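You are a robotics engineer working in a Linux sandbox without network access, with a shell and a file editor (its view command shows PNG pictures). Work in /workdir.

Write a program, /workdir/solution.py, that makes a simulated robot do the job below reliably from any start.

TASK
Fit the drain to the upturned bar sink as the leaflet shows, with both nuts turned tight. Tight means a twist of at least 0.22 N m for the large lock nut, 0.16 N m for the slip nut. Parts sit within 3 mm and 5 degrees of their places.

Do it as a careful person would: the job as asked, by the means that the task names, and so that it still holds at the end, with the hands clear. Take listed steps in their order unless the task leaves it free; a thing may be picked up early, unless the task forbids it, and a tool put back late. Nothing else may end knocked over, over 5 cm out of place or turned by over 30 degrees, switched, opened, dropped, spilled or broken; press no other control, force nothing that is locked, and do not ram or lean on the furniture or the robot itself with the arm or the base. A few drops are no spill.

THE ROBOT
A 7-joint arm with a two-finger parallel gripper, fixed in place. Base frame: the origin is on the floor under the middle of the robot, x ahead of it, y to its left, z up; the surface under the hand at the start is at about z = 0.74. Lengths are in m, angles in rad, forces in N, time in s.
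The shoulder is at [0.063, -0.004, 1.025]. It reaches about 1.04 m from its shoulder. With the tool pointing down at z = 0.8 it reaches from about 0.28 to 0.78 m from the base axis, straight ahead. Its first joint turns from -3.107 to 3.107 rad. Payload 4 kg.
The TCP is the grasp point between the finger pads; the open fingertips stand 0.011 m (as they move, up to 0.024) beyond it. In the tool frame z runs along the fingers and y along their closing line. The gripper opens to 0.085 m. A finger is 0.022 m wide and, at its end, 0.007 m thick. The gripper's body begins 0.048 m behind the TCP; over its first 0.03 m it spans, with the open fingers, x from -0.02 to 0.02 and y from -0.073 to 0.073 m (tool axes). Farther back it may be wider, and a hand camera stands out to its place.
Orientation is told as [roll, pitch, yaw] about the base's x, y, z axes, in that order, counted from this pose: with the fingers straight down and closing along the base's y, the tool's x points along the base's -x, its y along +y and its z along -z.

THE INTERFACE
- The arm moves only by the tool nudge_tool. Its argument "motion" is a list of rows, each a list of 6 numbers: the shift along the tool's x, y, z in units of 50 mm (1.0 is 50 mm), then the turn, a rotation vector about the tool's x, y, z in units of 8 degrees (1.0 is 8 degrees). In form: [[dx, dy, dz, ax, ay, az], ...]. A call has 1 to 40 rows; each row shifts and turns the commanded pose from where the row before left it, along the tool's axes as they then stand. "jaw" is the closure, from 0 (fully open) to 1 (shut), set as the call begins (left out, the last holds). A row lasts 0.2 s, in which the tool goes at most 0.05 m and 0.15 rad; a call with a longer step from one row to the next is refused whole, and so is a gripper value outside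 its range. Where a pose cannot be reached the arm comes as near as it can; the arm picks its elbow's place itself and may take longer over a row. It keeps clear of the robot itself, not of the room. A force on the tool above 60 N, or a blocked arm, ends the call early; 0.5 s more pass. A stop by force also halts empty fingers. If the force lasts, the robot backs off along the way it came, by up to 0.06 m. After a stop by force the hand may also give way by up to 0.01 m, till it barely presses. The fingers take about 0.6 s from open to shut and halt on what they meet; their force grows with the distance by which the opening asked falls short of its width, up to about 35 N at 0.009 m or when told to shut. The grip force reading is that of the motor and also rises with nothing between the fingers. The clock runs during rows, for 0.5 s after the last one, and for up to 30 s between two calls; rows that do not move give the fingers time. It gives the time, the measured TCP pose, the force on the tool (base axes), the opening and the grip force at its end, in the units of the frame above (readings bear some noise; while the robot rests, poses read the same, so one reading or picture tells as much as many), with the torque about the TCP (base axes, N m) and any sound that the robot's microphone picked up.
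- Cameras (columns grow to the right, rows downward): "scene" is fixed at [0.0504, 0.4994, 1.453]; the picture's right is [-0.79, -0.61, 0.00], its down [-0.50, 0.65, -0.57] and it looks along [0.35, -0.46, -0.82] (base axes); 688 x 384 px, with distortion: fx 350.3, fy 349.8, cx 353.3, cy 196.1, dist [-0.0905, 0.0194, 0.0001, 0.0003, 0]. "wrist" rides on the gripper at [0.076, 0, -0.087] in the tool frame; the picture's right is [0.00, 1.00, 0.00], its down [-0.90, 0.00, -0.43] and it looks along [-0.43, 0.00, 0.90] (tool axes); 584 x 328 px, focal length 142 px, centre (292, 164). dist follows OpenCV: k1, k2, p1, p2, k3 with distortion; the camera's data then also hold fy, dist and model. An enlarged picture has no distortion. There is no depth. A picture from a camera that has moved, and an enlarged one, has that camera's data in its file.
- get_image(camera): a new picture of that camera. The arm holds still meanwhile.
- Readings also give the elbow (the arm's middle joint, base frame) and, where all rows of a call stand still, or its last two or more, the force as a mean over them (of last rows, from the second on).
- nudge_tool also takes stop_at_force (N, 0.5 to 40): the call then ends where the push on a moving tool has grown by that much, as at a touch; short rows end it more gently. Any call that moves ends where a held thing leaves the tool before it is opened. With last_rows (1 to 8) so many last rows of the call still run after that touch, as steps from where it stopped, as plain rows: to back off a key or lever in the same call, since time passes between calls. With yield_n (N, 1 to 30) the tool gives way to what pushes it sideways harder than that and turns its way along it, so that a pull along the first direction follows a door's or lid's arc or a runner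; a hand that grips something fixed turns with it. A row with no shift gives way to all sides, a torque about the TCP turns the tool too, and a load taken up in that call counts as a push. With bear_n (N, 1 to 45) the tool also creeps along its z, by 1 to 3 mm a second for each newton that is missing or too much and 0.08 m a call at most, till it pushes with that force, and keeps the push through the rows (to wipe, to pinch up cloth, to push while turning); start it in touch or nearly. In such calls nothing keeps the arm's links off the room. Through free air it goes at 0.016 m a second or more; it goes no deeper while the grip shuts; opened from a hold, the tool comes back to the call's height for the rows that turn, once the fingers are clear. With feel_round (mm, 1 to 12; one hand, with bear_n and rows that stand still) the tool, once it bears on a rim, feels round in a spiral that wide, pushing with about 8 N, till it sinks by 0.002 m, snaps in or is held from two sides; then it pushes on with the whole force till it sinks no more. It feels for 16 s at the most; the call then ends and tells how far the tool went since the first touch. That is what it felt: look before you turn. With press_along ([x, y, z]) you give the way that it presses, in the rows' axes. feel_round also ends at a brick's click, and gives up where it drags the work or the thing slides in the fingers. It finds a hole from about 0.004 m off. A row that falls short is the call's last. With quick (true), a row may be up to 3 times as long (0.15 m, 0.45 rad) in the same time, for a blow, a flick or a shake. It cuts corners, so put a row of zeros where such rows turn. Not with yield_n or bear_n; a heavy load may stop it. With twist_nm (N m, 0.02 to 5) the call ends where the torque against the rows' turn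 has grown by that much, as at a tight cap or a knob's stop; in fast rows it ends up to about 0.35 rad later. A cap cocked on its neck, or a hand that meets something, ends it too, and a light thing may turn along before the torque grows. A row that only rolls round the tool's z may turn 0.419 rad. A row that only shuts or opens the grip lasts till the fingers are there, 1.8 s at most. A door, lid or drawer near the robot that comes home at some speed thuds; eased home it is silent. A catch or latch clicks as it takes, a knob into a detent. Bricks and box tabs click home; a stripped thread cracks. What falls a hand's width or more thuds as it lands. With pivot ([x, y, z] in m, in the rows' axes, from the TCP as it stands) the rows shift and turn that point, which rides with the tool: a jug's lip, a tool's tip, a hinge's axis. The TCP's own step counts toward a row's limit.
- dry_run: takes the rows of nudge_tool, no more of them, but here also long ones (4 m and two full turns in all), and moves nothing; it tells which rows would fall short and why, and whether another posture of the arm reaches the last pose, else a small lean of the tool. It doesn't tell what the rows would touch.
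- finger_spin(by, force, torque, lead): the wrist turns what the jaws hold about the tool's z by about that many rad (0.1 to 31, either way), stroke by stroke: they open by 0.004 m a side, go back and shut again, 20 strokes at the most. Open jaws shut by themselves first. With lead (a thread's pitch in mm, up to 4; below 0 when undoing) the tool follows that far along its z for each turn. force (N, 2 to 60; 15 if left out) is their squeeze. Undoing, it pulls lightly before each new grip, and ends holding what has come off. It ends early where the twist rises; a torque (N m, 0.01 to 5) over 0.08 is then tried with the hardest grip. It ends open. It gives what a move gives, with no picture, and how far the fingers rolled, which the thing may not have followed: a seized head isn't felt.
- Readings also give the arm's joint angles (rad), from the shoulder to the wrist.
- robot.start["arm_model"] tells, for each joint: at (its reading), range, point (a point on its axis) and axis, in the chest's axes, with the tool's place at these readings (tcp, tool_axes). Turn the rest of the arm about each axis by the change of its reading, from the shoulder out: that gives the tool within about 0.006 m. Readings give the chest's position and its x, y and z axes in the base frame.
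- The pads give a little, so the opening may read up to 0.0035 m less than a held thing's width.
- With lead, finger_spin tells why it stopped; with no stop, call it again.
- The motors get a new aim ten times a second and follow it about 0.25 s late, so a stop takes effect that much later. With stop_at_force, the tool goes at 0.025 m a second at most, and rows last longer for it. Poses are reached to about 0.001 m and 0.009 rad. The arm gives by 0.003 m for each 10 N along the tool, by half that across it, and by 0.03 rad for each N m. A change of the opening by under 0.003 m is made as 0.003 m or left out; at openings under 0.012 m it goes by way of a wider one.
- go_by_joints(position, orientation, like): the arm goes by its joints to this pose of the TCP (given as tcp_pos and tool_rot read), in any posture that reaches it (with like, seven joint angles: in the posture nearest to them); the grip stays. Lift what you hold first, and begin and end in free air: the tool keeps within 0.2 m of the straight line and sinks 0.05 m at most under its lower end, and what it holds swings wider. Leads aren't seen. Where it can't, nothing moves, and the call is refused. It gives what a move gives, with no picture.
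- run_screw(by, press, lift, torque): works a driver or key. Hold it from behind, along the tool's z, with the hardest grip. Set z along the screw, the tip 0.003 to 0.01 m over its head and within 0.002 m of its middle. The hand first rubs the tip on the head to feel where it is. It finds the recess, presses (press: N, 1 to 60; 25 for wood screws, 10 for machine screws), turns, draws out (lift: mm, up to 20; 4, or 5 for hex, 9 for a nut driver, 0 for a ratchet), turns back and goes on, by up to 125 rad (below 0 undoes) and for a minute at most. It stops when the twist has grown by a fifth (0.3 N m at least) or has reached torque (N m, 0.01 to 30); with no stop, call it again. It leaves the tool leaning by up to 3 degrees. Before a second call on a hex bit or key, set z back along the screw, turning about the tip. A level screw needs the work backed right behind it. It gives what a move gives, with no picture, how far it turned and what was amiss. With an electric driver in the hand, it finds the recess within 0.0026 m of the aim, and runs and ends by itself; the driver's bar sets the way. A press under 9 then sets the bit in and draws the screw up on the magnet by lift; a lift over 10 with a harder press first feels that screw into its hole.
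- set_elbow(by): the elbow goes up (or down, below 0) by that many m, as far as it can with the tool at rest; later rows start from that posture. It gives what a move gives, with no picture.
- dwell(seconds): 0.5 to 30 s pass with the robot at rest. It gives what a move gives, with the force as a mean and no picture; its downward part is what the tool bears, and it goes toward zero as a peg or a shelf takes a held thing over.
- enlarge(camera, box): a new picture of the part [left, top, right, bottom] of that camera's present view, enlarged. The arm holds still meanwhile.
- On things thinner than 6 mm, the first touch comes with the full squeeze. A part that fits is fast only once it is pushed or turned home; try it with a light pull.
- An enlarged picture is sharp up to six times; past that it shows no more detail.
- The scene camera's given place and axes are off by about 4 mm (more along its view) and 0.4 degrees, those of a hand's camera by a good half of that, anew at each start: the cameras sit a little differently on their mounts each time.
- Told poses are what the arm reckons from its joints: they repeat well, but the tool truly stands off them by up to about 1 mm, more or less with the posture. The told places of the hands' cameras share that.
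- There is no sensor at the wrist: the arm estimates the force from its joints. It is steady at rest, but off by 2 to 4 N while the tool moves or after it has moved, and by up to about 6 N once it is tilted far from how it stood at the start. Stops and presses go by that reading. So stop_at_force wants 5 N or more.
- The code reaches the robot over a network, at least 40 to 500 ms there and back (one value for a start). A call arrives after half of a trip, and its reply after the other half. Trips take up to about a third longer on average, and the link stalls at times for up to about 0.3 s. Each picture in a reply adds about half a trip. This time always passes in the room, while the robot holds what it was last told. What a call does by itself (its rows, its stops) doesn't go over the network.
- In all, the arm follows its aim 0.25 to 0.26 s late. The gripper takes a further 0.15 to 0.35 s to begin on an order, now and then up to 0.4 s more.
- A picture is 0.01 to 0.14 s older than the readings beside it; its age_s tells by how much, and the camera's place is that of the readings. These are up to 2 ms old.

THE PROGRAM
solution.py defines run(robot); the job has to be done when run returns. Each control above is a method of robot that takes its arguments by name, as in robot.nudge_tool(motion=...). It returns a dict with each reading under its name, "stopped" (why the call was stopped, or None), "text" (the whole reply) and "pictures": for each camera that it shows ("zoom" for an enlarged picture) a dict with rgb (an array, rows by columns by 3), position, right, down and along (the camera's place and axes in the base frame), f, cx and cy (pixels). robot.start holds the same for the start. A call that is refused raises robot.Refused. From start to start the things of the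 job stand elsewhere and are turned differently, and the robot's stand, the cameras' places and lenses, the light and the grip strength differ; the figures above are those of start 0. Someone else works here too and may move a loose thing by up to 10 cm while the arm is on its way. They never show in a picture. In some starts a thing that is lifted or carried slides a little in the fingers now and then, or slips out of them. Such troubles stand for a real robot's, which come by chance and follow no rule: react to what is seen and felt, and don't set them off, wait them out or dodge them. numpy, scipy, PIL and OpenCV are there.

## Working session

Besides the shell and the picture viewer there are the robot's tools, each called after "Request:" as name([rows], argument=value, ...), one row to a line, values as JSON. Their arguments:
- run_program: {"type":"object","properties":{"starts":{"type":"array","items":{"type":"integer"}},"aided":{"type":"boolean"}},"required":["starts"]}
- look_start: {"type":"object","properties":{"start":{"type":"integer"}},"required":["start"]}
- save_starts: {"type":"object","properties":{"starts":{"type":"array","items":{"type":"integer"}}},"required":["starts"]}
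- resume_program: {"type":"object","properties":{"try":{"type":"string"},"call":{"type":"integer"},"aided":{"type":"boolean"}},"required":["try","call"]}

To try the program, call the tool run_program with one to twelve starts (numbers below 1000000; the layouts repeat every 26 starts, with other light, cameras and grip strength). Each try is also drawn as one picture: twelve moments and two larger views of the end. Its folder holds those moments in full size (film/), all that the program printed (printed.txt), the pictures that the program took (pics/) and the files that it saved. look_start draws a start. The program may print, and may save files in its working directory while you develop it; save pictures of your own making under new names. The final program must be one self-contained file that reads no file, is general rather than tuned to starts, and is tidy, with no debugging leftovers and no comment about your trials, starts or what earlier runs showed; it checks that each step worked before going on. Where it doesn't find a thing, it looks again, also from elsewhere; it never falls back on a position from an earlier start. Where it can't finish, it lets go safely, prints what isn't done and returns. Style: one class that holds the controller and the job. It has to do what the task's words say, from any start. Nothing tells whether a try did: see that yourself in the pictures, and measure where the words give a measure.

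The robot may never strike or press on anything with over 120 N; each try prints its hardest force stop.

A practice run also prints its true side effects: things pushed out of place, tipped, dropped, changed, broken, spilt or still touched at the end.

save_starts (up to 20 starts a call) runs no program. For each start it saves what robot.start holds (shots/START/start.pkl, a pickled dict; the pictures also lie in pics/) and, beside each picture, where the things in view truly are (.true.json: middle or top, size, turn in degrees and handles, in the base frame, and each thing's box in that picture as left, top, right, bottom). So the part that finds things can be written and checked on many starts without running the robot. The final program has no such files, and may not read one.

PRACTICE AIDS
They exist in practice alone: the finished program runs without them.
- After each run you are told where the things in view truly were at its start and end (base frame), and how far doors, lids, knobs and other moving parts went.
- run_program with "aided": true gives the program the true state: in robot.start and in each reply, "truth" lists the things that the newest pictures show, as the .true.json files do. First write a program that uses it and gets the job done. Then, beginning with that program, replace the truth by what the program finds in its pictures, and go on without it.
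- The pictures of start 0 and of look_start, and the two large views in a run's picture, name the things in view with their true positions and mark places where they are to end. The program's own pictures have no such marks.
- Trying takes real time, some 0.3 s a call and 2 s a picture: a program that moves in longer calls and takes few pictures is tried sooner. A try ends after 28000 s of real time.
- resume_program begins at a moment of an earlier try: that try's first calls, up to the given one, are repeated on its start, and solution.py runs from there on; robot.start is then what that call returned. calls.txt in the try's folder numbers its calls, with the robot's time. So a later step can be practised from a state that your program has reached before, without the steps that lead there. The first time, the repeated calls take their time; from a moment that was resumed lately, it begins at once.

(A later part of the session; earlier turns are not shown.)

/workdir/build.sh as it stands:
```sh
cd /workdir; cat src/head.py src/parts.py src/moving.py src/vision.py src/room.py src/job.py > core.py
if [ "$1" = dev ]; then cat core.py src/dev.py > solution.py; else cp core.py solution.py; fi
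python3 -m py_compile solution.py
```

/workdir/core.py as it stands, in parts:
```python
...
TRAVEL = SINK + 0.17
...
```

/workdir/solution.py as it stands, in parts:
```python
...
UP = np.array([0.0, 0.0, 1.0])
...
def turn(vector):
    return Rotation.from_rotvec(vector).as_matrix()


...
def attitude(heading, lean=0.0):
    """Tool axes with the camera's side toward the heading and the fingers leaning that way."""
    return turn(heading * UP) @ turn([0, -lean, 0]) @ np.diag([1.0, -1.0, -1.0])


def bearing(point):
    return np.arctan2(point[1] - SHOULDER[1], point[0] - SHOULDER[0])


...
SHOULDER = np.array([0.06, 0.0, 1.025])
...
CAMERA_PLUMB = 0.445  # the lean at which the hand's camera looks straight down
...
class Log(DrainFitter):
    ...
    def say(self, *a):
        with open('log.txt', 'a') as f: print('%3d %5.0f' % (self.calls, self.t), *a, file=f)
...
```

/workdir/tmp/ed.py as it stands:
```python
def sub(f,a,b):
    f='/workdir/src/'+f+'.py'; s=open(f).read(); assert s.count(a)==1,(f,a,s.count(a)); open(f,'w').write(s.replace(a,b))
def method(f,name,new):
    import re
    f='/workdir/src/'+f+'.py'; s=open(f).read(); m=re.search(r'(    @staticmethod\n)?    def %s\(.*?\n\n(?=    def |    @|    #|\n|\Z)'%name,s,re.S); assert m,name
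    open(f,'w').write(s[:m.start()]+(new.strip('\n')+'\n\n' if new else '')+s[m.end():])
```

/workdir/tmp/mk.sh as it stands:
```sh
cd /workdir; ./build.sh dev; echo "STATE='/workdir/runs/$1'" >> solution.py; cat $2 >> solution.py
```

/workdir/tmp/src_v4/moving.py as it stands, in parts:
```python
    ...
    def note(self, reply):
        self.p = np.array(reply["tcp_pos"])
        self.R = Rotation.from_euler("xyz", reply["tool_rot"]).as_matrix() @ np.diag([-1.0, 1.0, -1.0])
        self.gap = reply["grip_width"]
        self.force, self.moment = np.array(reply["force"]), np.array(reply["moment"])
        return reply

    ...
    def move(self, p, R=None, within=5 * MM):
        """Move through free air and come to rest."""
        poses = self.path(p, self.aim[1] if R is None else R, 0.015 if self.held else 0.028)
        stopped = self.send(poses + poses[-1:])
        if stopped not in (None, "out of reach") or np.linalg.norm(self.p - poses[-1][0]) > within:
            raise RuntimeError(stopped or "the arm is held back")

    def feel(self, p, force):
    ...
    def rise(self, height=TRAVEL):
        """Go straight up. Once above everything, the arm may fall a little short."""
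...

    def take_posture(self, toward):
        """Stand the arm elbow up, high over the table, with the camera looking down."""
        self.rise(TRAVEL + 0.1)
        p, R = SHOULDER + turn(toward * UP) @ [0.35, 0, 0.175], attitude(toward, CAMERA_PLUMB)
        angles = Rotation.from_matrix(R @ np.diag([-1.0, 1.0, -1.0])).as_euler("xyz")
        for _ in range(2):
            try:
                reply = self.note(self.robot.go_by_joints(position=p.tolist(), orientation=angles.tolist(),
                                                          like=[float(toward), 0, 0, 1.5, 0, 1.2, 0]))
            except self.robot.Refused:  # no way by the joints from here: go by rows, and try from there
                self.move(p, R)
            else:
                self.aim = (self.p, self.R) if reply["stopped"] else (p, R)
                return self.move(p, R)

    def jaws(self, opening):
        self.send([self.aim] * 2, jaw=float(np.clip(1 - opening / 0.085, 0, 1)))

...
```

```bash
cd /workdir && cut -c1-900 runs/053_start144/log.txt; cat runs/053_start144/calls.txt | tail -14
```

```text
  1   193 reply p [603.1, -297.8, 1023.9] aim [603.2, -298.0, 1023.0] [-0.459, 0.798, 0.124, 0.726, -0.086, 1.607, 0.045] 
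       time: 192.9 | tcp_pos: [0.6031, -0.2978, 1.0239] | tool_rot: [0.004, 0.012, 2.646] | force: [0.9, 1.9, 0.0] | moment: [-0.08, 0.17, -0.18] | grip_width: 0.07 | finger_force: 0.0 | joint angles: [-0.459, 0.798, 0.124, 0.726, -0.086, 1.607, 0.045] | elbow: [0.3278, -0.1392, 1.318] | joints allow a turn about the tool's z of: [3.316, -3.316] | chest position: [0.0, -0.0001, 1.0247] | chest axes: [[1.0, 0.0, 0.0], [0.0, 1.0, 0.0], [0.0, 0.0, 1.0]]
  2   195 reply p [589.3, -290.9, 1123.9] aim [603.2, -298.0, 1024.0] [-0.482, 0.833, 0.126, 0.325, -0.098, 1.972, 0.03] 
       time: 194.6 | tcp_pos: [0.5893, -0.2909, 1.1239] | tool_rot: [0.004, 0.014, 2.646] | force: [-0.4, -0.2, 0.2] | moment: [-0.1, 0.09, -0.12] | grip_width: 0.07 | finger_force: 0.1 | joint angles: [-0.482, 0.833, 0.126, 0.325, -0.098, 1.972, 0.03] | elbow: [0.334, -0.1489, 1.3071] | joints allow a turn about the tool's z of: [3.142, -3.142] | chest position: [0.0, -0.0001, 1.0247] | chest axes: [[1.0, 0.0, 0.0], [0.0, 1.0, 0.0], [0.0, 0.0, 1.0]]
  3   198 reply p [367.4, -168.0, 1200.3] aim [589.2, -290.4, 1124.0] [-0.387, -0.227, 0.082, 1.651, 0.033, 1.274, -0.033] 
       time: 197.8 | tcp_pos: [0.3674, -0.168, 1.2003] | tool_rot: [0.0, 0.442, 2.639] | force: [1.3, 2.7, -0.4] | moment: [-0.12, 0.16, -0.36] | grip_width: 0.07 | finger_force: 0.1 | joint angles: [-0.387, -0.227, 0.082, 1.651, 0.033, 1.274, -0.033] | elbow: [-0.029, 0.0301, 1.435] | joints allow a turn about the tool's z of: [1.047, -4.189] | chest position: [0.0, -0.0001, 1.0247] | chest axes: [[1.0, 0.0, 0.0], [0.0, 1.0, 0.0], [0.0, 0.0, 1.0]]
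  4   199 reply p [367.6, -168.1, 1200.2] aim [366.6, -168.8, 1200.1] [-0.387, -0.225, 0.084, 1.651, 0.033, 1.276, -0.033] 
       time: 199.1 | tcp_pos: [0.3676, -0.1681, 1.2002] | tool_rot: [0.0, 0.44, 2.639] | force: [1.2, 2.7, -0.4] | mean force: [1.22, 2.73, -0.4] | moment: [-0.12, 0.16, -0.35] | grip_width: 0.07 | finger_force: 0.1 | joint angles: [-0.387, -0.225, 0.084, 1.651, 0.033, 1.276, -0.033] | elbow: [-0.029, 0.0301, 1.435] | joints allow a turn about the tool's z of: [1.047, -4.189] | chest position: [0.0, -0.0001, 1.0247] | chest axes: [[1.0, 0.0, 0.0], [0.0, 1.0, 0.0], [0.0, 0.0, 1.0]]
  4   199 fine
  5   200 reply p [367.5, -168.1, 1200.3] aim [366.6, -168.8, 1200.1] [-0.387, -0.225, 0.084, 1.651, 0.033, 1.276, -0.033] 
       time: 200.3 | tcp_pos: [0.3675, -0.1681, 1.2003] | tool_rot: [0.0, 0.44, 2.639] | force: [1.2, 2.7, -0.4] | mean force: [1.22, 2.71, -0.4] | moment: [-0.12, 0.16, -0.35] | grip_width: 0.07 | finger_force: 0.2 | joint angles: [-0.387, -0.225, 0.084, 1.651, 0.033, 1.276, -0.033] | elbow: [-0.029, 0.0301, 1.435] | joints allow a turn about the tool's z of: [1.047, -4.189] | chest position: [0.0, -0.0001, 1.0247] | chest axes: [[1.0, 0.0, 0.0], [0.0, 1.0, 0.0], [0.0, 0.0, 1.0]]
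  6   202 reply p [367.5, -168.1, 1200.2] aim [366.6, -168.8, 1200.1] [-0.387, -0.225, 0.084, 1.651, 0.033, 1.276, -0.033] 
       time: 201.6 | tcp_pos: [0.3675, -0.1681, 1.2002] | tool_rot: [0.0, 0.44, 2.639] | force: [1.2, 2.7, -0.4] | mean force: [1.22, 2.71, -0.42] | moment: [-0.12, 0.15, -0.35] | grip_width: 0.07 | finger_force: 0.1 | joint angles: [-0.387, -0.225, 0.084, 1.651, 0.033, 1.276, -0.033] | elbow: [-0.029, 0.0301, 1.435] | joints allow a turn about the tool's z of: [1.047, -4.189] | chest position: [0.0, -0.0001, 1.0247] | chest axes: [[1.0, 0.0, 0.0], [0.0, 1.0, 0.0], [0.0, 0.0, 1.0]]
  6   202 fine
  7   203 reply p [367.5, -168.1, 1200.3] aim [366.6, -168.8, 1200.1] [-0.387, -0.225, 0.084, 1.651, 0.033, 1.276, -0.033] 
       time: 202.9 | tcp_pos: [0.3675, -0.1681, 1.2003] | tool_rot: [0.0, 0.44, 2.639] | force: [1.2, 2.7, -0.4] | mean force: [1.22, 2.72, -0.44] | moment: [-0.12, 0.16, -0.35] | grip_width: 0.07 | finger_force: 0.0 | joint angles: [-0.387, -0.225, 0.084, 1.651, 0.033, 1.276, -0.033] | elbow: [-0.029, 0.0301, 1.435] | joints allow a turn about the tool's z of: [1.047, -4.189] | chest position: [0.0, -0.0001, 1.0247] | chest axes: [[1.0, 0.0, 0.0], [0.0, 1.0, 0.0], [0.0, 0.0, 1.0]]
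  8   204 reply p [367.5, -168.1, 1200.3] aim [366.6, -168.8, 1200.1] [-0.387, -0.225, 0.084, 1.651, 0.033, 1.276, -0.033] 
       time: 204.1 | tcp_pos: [0.3675, -0.1681, 1.2003] | tool_rot: [0.0, 0.44, 2.639] | force: [1.2, 2.7, -0.4] | mean force: [1.21, 2.74, -0.45] | moment: [-0.12, 0.15, -0.35] | grip_width: 0.07 | finger_force: 0.0 | joint angles: [-0.387, -0.225, 0.084, 1.651, 0.033, 1.276, -0.033] | elbow: [-0.029, 0.0301, 1.435] | joints allow a turn about the tool's z of: [1.047, -4.189] | chest position: [0.0, -0.0001, 1.0247] | chest axes: [[1.0, 0.0, 0.0], [0.0, 1.0, 0.0], [0.0, 0.0, 1.0]]
  8   204 fine
88 181.8 s nudge_tool
89 183.3 s nudge_tool
90 184.6 s nudge_tool
91 189.1 s nudge_tool
92 189.3 s enlarge
93 191.8 s nudge_tool
94 192.9 s nudge_tool
95 194.6 s nudge_tool
96 197.8 s nudge_tool
97 199.1 s nudge_tool
98 200.3 s nudge_tool
99 201.6 s nudge_tool
100 202.9 s nudge_tool
101 204.1 s nudge_tool
```

```bash
cd /workdir && cat > tmp/held2.py <<'EOF'

def run(robot):
    o = Log(robot)
    o.say('START', robot.start['text'][:900].replace('\n', ' | '))
    toward = bearing(np.array([0.605, -0.3, 0]))
    for r, z, lean, like in ((0.35, 0.175, CAMERA_PLUMB, True), (0.35, 0.175, CAMERA_PLUMB, False), (0.40, 0.175, CAMERA_PLUMB, True), (0.45, 0.15, CAMERA_PLUMB, True), (0.35, 0.175, CAMERA_PLUMB, True)):
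        p, R = SHOULDER + turn(toward * UP) @ [r, 0, z], attitude(toward, lean)
        angles = Rotation.from_matrix(R @ np.diag([-1.0, 1.0, -1.0])).as_euler("xyz")
        try:
            reply = o.robot.go_by_joints(position=p.tolist(), orientation=angles.tolist(), **(dict(like=[float(toward), 0, 0, 1.5, 0, 1.2, 0]) if like else {}))
            o.say('ok', r, z, like, reply['text'][:400].replace('\n', ' | '))
        except robot.Refused as e: o.say('REFUSED', r, z, like, e)
EOF
sh tmp/mk.sh none tmp/held2.py; tail -3 solution.py
```

```text
            reply = o.robot.go_by_joints(position=p.tolist(), orientation=angles.tolist(), **(dict(like=[float(toward), 0, 0, 1.5, 0, 1.2, 0]) if like else {}))
            o.say('ok', r, z, like, reply['text'][:400].replace('\n', ' | '))
        except robot.Refused as e: o.say('REFUSED', r, z, like, e)
```

Request:
resume_program(try="052_start144", call=94, aided=false)

```text
start 144: the program ran to its end; ended at 200 s after 5 calls; force stops 0; side effects: none; picture: runs/054_start144/film.png
truly, at the start (base frame, m): rubber gasket middle [0.515, -0.085, 0.764], turned -90.0 degrees; fiber ring middle [0.605, -0.085, 0.763], turned -90.0 degrees; collared washer middle [0.602, -0.462, 0.761], turned 92.0 degrees; flanged tailpiece middle [0.68, -0.472, 0.791], turned -167.0 degrees; large lock nut middle [0.726, -0.116, 0.76], turned -109.0 degrees; slip nut middle [0.63, -0.6, 0.757], turned 145.0 degrees
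truly, at the end (base frame, m): rubber gasket middle [0.604, -0.3, 0.856], turned -120.0 degrees; fiber ring middle [0.605, -0.085, 0.763], turned -90.0 degrees; collared washer middle [0.602, -0.462, 0.761], turned 92.0 degrees; flanged tailpiece middle [0.68, -0.472, 0.791], turned -167.0 degrees; large lock nut middle [0.726, -0.116, 0.76], turned -109.0 degrees; slip nut middle [0.63, -0.6, 0.757], turned 144.0 degrees; upturned bar sink middle [0.605, -0.3, 0.822], turned -90.0 degrees
```

Request:
resume_program(try="052_start144", call=96, aided=false)

```text
start 144: the program ran to its end; ended at 201 s after 5 calls; force stops 0; side effects: none; picture: runs/055_start144/film.png
truly, at the start (base frame, m): rubber gasket middle [0.515, -0.085, 0.764], turned -90.0 degrees; fiber ring middle [0.605, -0.085, 0.763], turned -90.0 degrees; collared washer middle [0.602, -0.462, 0.761], turned 92.0 degrees; flanged tailpiece middle [0.68, -0.472, 0.791], turned -167.0 degrees; large lock nut middle [0.726, -0.116, 0.76], turned -109.0 degrees; slip nut middle [0.63, -0.6, 0.757], turned 145.0 degrees
truly, at the end (base frame, m): rubber gasket middle [0.604, -0.3, 0.856], turned -120.0 degrees; fiber ring middle [0.605, -0.085, 0.763], turned -90.0 degrees; collared washer middle [0.602, -0.462, 0.761], turned 92.0 degrees; flanged tailpiece middle [0.68, -0.472, 0.791], turned -167.0 degrees; large lock nut middle [0.726, -0.116, 0.76], turned -109.0 degrees; slip nut middle [0.63, -0.6, 0.757], turned 144.0 degrees; upturned bar sink middle [0.605, -0.3, 0.822], turned -90.0 degrees
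```

```bash
cd /workdir && cut -c1-1000 runs/054_start144/log.txt; echo; cut -c1-1000 runs/055_start144/log.txt; for d in runs/052_*; do echo $d $(grep -c go_by_joints $d/calls.txt); done
```

```text
  0     0 START time: 193.5 | tcp_pos: [0.5828, -0.2863, 1.1231] | tool_rot: [0.004, 0.014, 2.646] | force: [1.0, 0.1, 0.4] | moment: [0.02, 0.03, -0.01] | grip_width: 0.07 | finger_force: 0.1 | joint angles: [-0.473, 0.782, 0.126, 0.431, -0.091, 1.916, 0.035] | elbow: [0.3218, -0.1402, 1.323] | joints allow a turn about the tool's z of: [3.142, -3.142] | chest position: [0.0, -0.0001, 1.0247] | chest axes: [[1.0, 0.0, 0.0], [0.0, 1.0, 0.0], [0.0, 0.0, 1.0]]
  0     0 REFUSED 0.35 0.175 True it found no way there; nothing moved
  1   198 ok 0.35 0.175 False time: 197.7 | tcp_pos: [0.3663, -0.1683, 1.2001] | tool_rot: [0.0, 0.443, 2.637] | force: [1.3, 1.8, 0.2] | moment: [0.04, 0.21, -0.3] | grip_width: 0.07 | finger_force: 0.0 | joint angles: [-0.309, -0.232, 0.138, 1.658, 0.058, 1.272, -0.059] | elbow: [-0.0332, 0.0241, 1.4339] | chest position: [0.0, -0.0001, 1.0247] | chest axes: [[1.0, 0.0, 0.0], [0.0, 1.0, 0.0], [0.0, 0.0, 1.0]]
  2   199 ok 0.4 0.175 True time: 199.0 | tcp_pos: [0.411, -0.1924, 1.1996] | tool_rot: [0.0, 0.442, 2.637] | force: [-0.1, 3.3, 1.4] | moment: [-0.43, 0.08, -0.3] | grip_width: 0.07 | finger_force: 0.1 | joint angles: [-0.489, -0.106, 0.016, 1.56, 0.002, 1.244, 0.0] | elbow: [0.018, 0.0161, 1.4431] | chest position: [0.0, -0.0001, 1.0247] | chest axes: [[1.0, 0.0, 0.0], [0.0, 1.0, 0.0], [0.0, 0.0, 1.0]]
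  3   200 ok 0.45 0.15 True time: 200.2 | tcp_pos: [0.4541, -0.2175, 1.1749] | tool_rot: [0.0, 0.442, 2.637] | force: [0.2, 1.5, 0.5] | moment: [0.05, 0.1, -0.16] | grip_width: 0.07 | finger_force: 0.0 | joint angles: [-0.485, 0.007, 0.024, 1.534, -0.003, 1.159, 0.005] | elbow: [0.0602, -0.0061, 1.4459] | chest position: [0.0, -0.0001, 1.0247] | chest axes: [[1.0, 0.0, 0.0], [0.0, 1.0, 0.0], [0.0, 0.0, 1.0]]
  3   200 REFUSED 0.35 0.175 True it found no way there; nothing moved

  0     0 START time: 197.4 | tcp_pos: [0.3634, -0.166, 1.1954] | tool_rot: [0.011, 0.455, 2.646] | force: [-1.0, 3.8, 2.7] | mean force: [-0.97, 3.75, 2.72] | moment: [-0.52, 0.02, -0.5] | grip_width: 0.07 | finger_force: 0.0 | joint angles: [-0.386, -0.248, 0.073, 1.689, 0.047, 1.244, -0.042] | elbow: [-0.0381, 0.0341, 1.4332] | joints allow a turn about the tool's z of: [0.524, -4.189] | chest position: [0.0, -0.0001, 1.0247] | chest axes: [[1.0, 0.0, 0.0], [0.0, 1.0, 0.0], [0.0, 0.0, 1.0]]
  0     0 REFUSED 0.35 0.175 True it found no way there; nothing moved
  1   199 ok 0.35 0.175 False time: 198.6 | tcp_pos: [0.3667, -0.1685, 1.2002] | tool_rot: [0.0, 0.445, 2.643] | force: [-1.6, 1.4, 4.2] | moment: [-0.03, -0.02, -0.17] | grip_width: 0.07 | finger_force: 0.1 | joint angles: [-0.384, -0.23, 0.087, 1.658, 0.033, 1.269, -0.03] | elbow: [-0.031, 0.0312, 1.4348] | chest position: [0.0, -0.0001, 1.0247] | chest axes: [[1.0, 0.0, 0.0], [0.0, 1.0, 0.0], [0.0, 0.0, 1.0]]
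  2   200 ok 0.4 0.175 True time: 199.8 | tcp_pos: [0.4106, -0.193, 1.1997] | tool_rot: [0.002, 0.444, 2.641] | force: [0.1, 1.3, 1.9] | moment: [0.07, 0.14, -0.31] | grip_width: 0.07 | finger_force: 0.1 | joint angles: [-0.48, -0.106, 0.024, 1.562, 0.002, 1.243, 0.005] | elbow: [0.0179, 0.0161, 1.443] | chest position: [0.0, -0.0001, 1.0247] | chest axes: [[1.0, 0.0, 0.0], [0.0, 1.0, 0.0], [0.0, 0.0, 1.0]]
  3   201 ok 0.45 0.15 True time: 201.0 | tcp_pos: [0.4545, -0.2173, 1.175] | tool_rot: [0.002, 0.444, 2.642] | force: [1.0, 2.5, 1.1] | moment: [-0.3, 0.31, -0.35] | grip_width: 0.07 | finger_force: 0.0 | joint angles: [-0.475, 0.007, 0.033, 1.536, -0.002, 1.155, 0.009] | elbow: [0.0601, -0.0059, 1.4458] | chest position: [0.0, -0.0001, 1.0247] | chest axes: [[1.0, 0.0, 0.0], [0.0, 1.0, 0.0], [0.0, 0.0, 1.0]]
  3   201 REFUSED 0.35 0.175 True it found no way there; nothing moved
runs/052_start143 7
runs/052_start144 1
runs/052_start145 9
runs/052_start146 7
runs/052_start147 7
runs/052_start148 7
runs/052_start149 8
runs/052_start150 8
runs/052_start151 8
runs/052_start152 7
runs/052_start153 7
runs/052_start154 8
```

```bash
cd /workdir && cat > tmp/e20.py <<'EOF'
from ed import *
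sub('moving', '''> within:
            raise RuntimeError(stopped or''', '''> within:
            self.aim = self.p, self.R
            raise RuntimeError(stopped or''')
method('moving', 'take_posture', '''
    def take_posture(self, toward):
        """Stand the arm elbow up, high over the table, with the camera looking down."""
        self.rise(TRAVEL + 0.1)
        R = attitude(toward, CAMERA_PLUMB)
        angles = Rotation.from_matrix(R @ np.diag([-1.0, 1.0, -1.0])).as_euler("xyz")
        for out in (0.35, 0.4, 0.45, 0.38):
            p = SHOULDER + turn(toward * UP) @ [out, 0, 0.175]
            try:
                reply = self.note(self.robot.go_by_joints(position=p.tolist(), orientation=angles.tolist(),
                                                          like=[float(toward), 0, 0, 1.5, 0, 1.2, 0]))
            except self.robot.Refused:  # no way by the joints: go by rows, and try for a pose near by
                self.move(p, R, 0.02)
            else:
                self.aim = (self.p, self.R) if reply["stopped"] else (p, R)
                return self.move(p, R)
''')
EOF
python3 tmp/e20.py && diff tmp/src_v4/moving.py src/moving.py; cat tmp/t6.py; ls runs/052_start150/pics | grep png | tr '\n' ' '; sed -n 60,135p runs/052_start150/calls.txt | tr '\n' '|'
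```

```text
55a56
>             self.aim = self.p, self.R
96c97
<         p, R = SHOULDER + turn(toward * UP) @ [0.35, 0, 0.175], attitude(toward, CAMERA_PLUMB)
---
>         R = attitude(toward, CAMERA_PLUMB)
98c99,100
<         for _ in range(2):
---
>         for out in (0.35, 0.4, 0.45, 0.38):
>             p = SHOULDER + turn(toward * UP) @ [out, 0, 0.175]
102,103c104,105
<             except self.robot.Refused:  # no way by the joints from here: go by rows, and try from there
<                 self.move(p, R)
---
>             except self.robot.Refused:  # no way by the joints: go by rows, and try for a pose near by
>                 self.move(p, R, 0.02)
import sys; sys.path.insert(0,'/workdir/tmp')
from off import *
run=sys.argv[1]; ims=[]
for n in sys.argv[2:]:
    o,w=load('%s/v_%03d.pkl'%(run,int(n))); ims.append(cv2.resize(draw(o,w,[],n,1.0),(584,328)))
sheet('tmp/a.png',ims,3,False)
000_scene.png 000_wrist.png 005_wrist.png 008_zoom.png 010_zoom.png 013_zoom.png 015_zoom.png 018_zoom.png 024_zoom.png 028_zoom.png 036_zoom.png 041_zoom.png 049_zoom.png 052_zoom.png 056_zoom.png 059_zoom.png 061_zoom.png 071_zoom.png 085_zoom.png 100_zoom.png 114_zoom.png 123_zoom.png 128_zoom.png 134_zoom.png 138_zoom.png 141_zoom.png 144_zoom.png 146_zoom.png 156_zoom.png 164_zoom.png 169_zoom.png 175_zoom.png 178_zoom.png 182_zoom.png 184_zoom.png 186_zoom.png 196_zoom.png 238_zoom.png 247_zoom.png 251_zoom.png 258_zoom.png 261_zoom.png 264_zoom.png 266_zoom.png 268_zoom.png 277_zoom.png 285_zoom.png 289_zoom.png 296_zoom.png 299_zoom.png 302_zoom.png 304_zoom.png 306_zoom.png 316_zoom.png 324_zoom.png 329_zoom.png 335_zoom.png 338_zoom.png 341_zoom.png 343_zoom.png 346_zoom.png 356_zoom.png 452_zoom.png 60 123.6 s nudge_tool|61 126.2 s nudge_tool|62 127.7 s nudge_tool|63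 131.4 s nudge_tool|64 133.4 s nudge_tool|65 134.7 s nudge_tool|66 136.7 s nudge_tool|67 136.9 s enlarge|68 139.3 s nudge_tool|69 141.4 s nudge_tool|70 142.5 s nudge_tool|71 143.9 s nudge_tool|72 145.2 s nudge_tool|73 147.7 s nudge_tool|74 149.1 s nudge_tool|75 152.6 s nudge_tool|76 155.0 s nudge_tool|77 156.3 s nudge_tool|78 158.4 s nudge_tool|79 158.7 s enlarge|80 161.2 s nudge_tool|81 165.0 s nudge_tool|82 166.1 s nudge_tool|83 167.4 s nudge_tool|84 168.8 s nudge_tool|85 171.3 s nudge_tool|86 172.8 s nudge_tool|87 176.6 s nudge_tool|88 178.1 s nudge_tool|89 179.4 s nudge_tool|90 183.2 s nudge_tool|91 183.4 s enlarge|92 186.0 s nudge_tool|93 187.7 s nudge_tool|94 191.5 s go_by_joints|95 192.6 s nudge_tool|96 194.1 s nudge_tool|97 197.1 s nudge_tool|98 197.3 s enlarge|99 201.7 s nudge_tool|100 207.2 s nudge_tool|101 209.7 s nudge_tool|102 210.0 s enlarge|103 212.7 s nudge_tool|104 213.8 s nudge_tool|105 215.6 s nudge_tool|106 217.3 s nudge_tool|107 219.0 s nudge_tool|108 219.2 s enlarge|109 221.4 s nudge_tool|110 222.8 s nudge_tool|111 223.0 s enlarge|112 226.4 s nudge_tool|113 231.9 s nudge_tool|114 232.2 s enlarge|115 233.9 s nudge_tool|116 234.2 s enlarge|117 236.8 s nudge_tool|118 237.0 s enlarge|119 238.3 s nudge_tool|120 240.0 s nudge_tool|121 241.4 s nudge_tool|122 242.9 s nudge_tool|123 244.7 s nudge_tool|124 248.5 s go_by_joints|125 249.6 s nudge_tool|126 253.2 s nudge_tool|127 253.4 s enlarge|128 255.9 s nudge_tool|129 257.7 s nudge_tool|130 261.4 s go_by_joints|131 262.6 s nudge_tool|132 264.1 s nudge_tool|133 267.4 s nudge_tool|134 267.7 s enlarge|135 271.8 s nudge_tool|
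```

View /workdir/runs/052_start150/film.png

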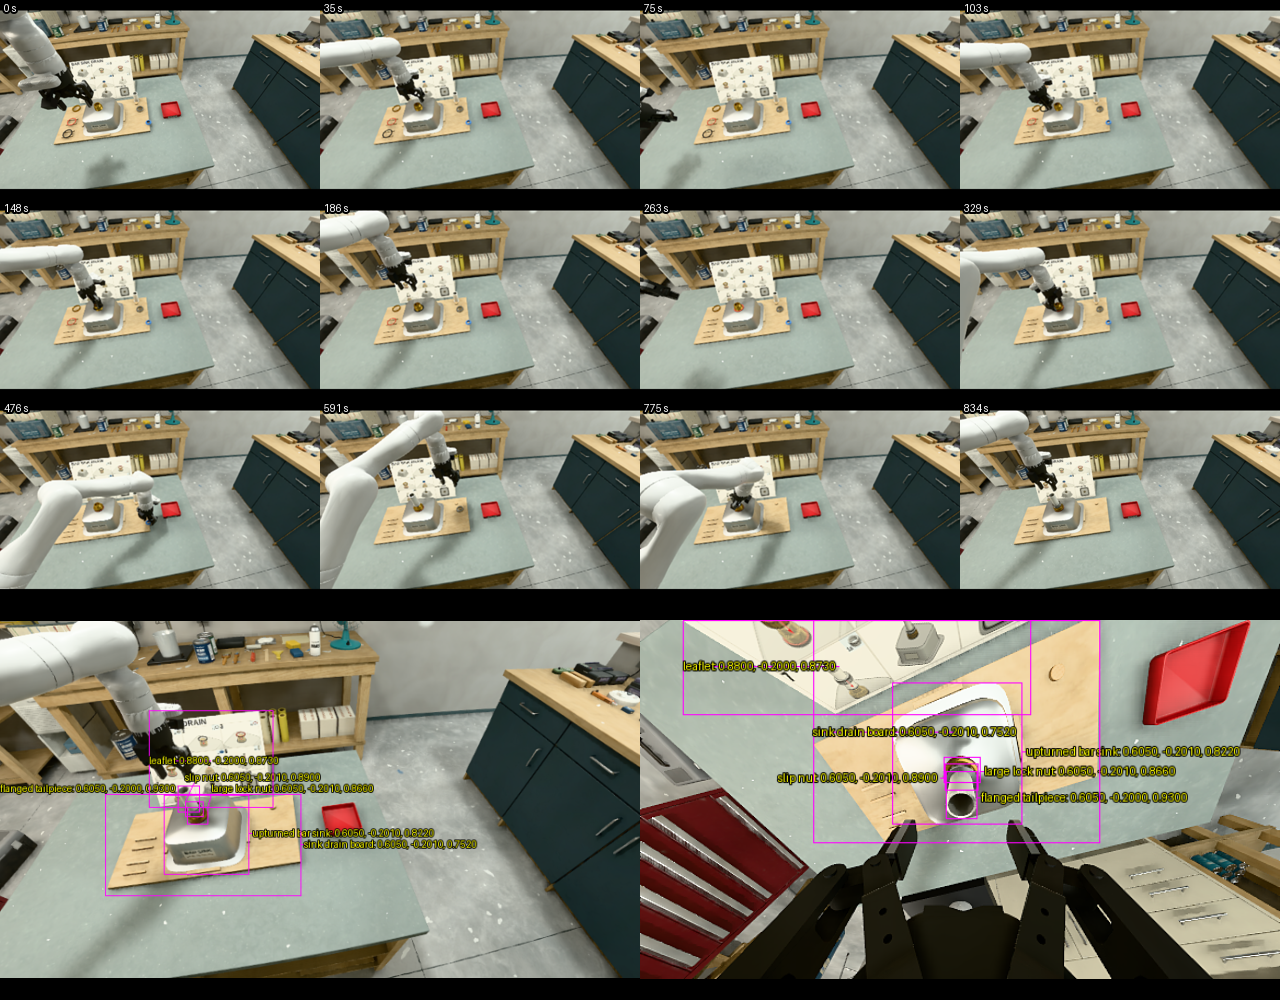

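```bash
cd /workdir && python3 - <<'EOF'
import cv2, numpy as np
ims=[]
for n in (100,114,123,128,134,138,141,144,146,156,164,169):
    im=cv2.imread('runs/052_start150/pics/%03d_zoom.png'%n); h,w=im.shape[:2]; s=380/max(h,w); im=cv2.resize(im,None,fx=s,fy=s)
    c=np.zeros((380,380,3),np.uint8); c[:im.shape[0],:im.shape[1]]=im; cv2.putText(c,str(n),(5,20),0,0.7,(0,255,255),2); ims.append(c)
cv2.imwrite('tmp/a.png',np.vstack([np.hstack(ims[i:i+4]) for i in (0,4,8)]))
EOF
sed -n 135,175p runs/052_start150/calls.txt | tr '\n' '|'
```

```text
135 271.8 s nudge_tool|136 275.7 s nudge_tool|137 278.2 s nudge_tool|138 278.5 s enlarge|139 281.3 s nudge_tool|140 282.4 s nudge_tool|141 284.1 s nudge_tool|142 285.9 s nudge_tool|143 287.6 s nudge_tool|144 287.9 s enlarge|145 289.9 s nudge_tool|146 291.3 s nudge_tool|147 291.5 s enlarge|148 295.1 s nudge_tool|149 299.1 s nudge_tool|150 299.3 s enlarge|151 301.1 s nudge_tool|152 301.4 s enlarge|153 303.5 s nudge_tool|154 303.7 s enlarge|155 305.8 s nudge_tool|156 306.9 s nudge_tool|157 308.1 s nudge_tool|158 309.2 s nudge_tool|159 312.4 s nudge_tool|160 313.9 s nudge_tool|161 315.3 s nudge_tool|162 316.4 s nudge_tool|163 316.7 s enlarge|164 318.1 s nudge_tool|165 322.6 s nudge_tool|166 323.9 s nudge_tool|167 327.5 s nudge_tool|168 329.0 s nudge_tool|169 336.1 s nudge_tool|170 337.7 s nudge_tool|171 342.8 s nudge_tool|172 344.7 s nudge_tool|173 353.9 s nudge_tool|174 355.4 s nudge_tool|175 360.5 s nudge_tool|
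```

View /workdir/tmp/a.png

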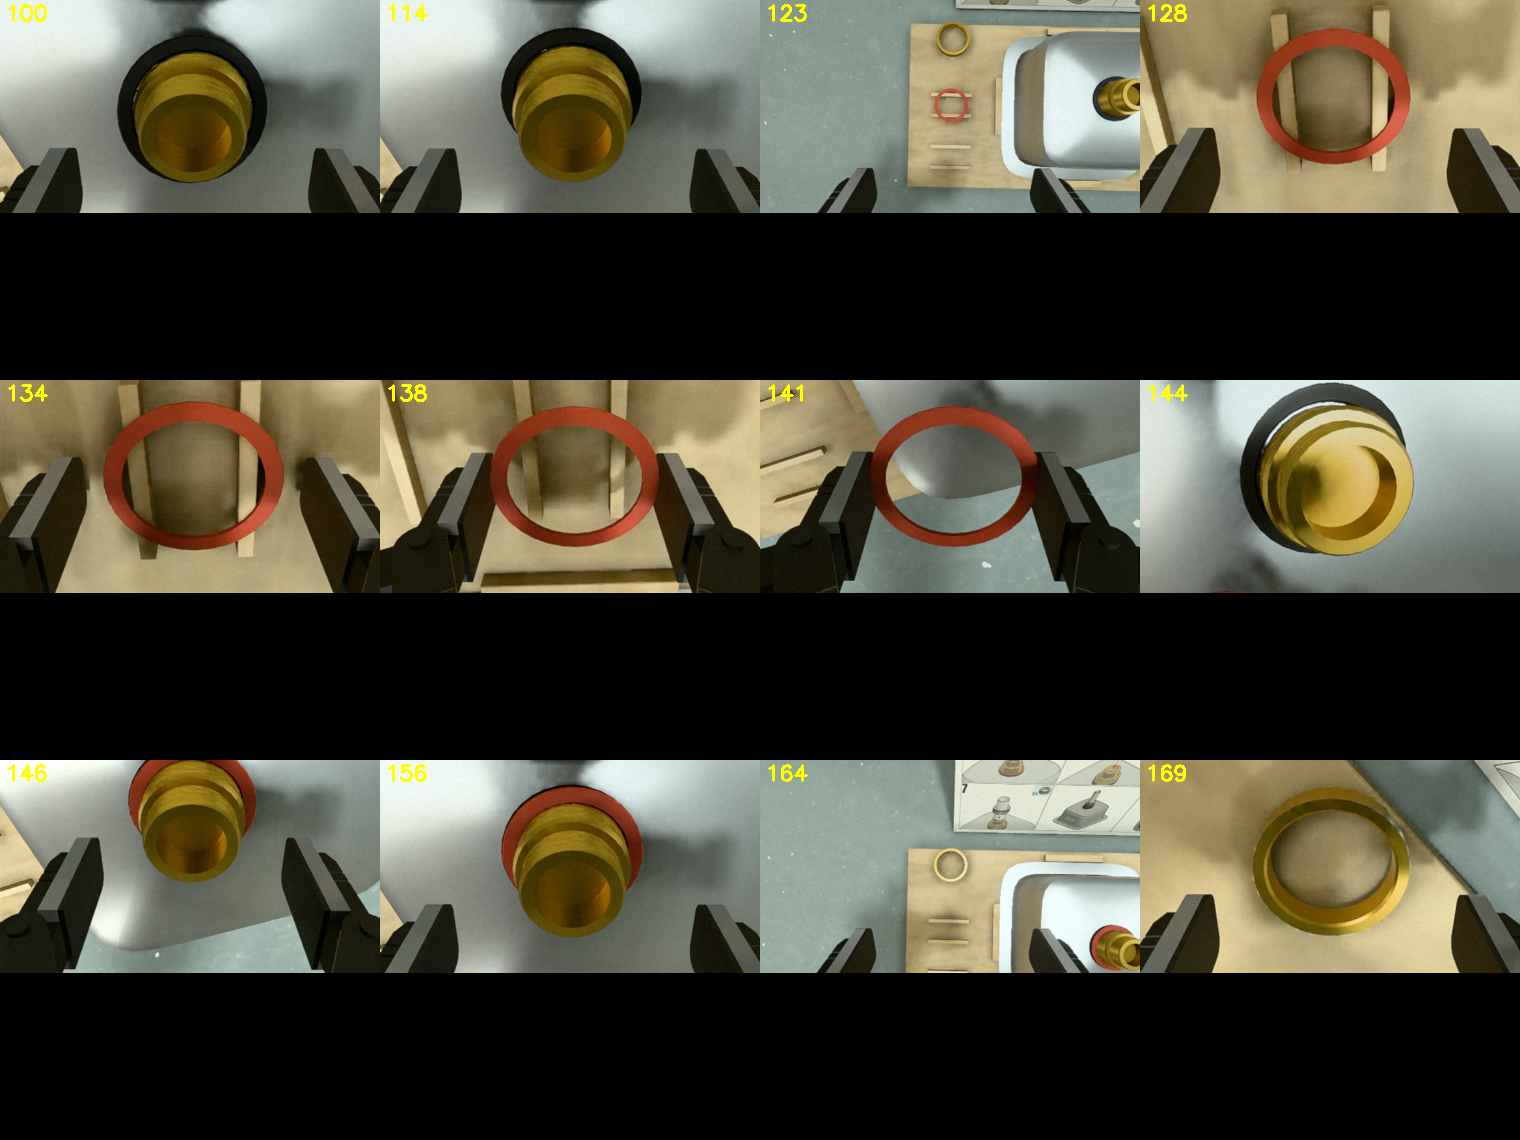

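```bash
cd /workdir && ./build.sh && awk 'length>120' solution.py; grep -c "truth\|pickle\|open(" solution.py; rm -rf tmp/src_v5; cp -r src tmp/src_v5; cp solution.py tmp/final_v5.py; tail -3 solution.py
```

```text
0

def run(robot):
    DrainFitter(robot).work()
```

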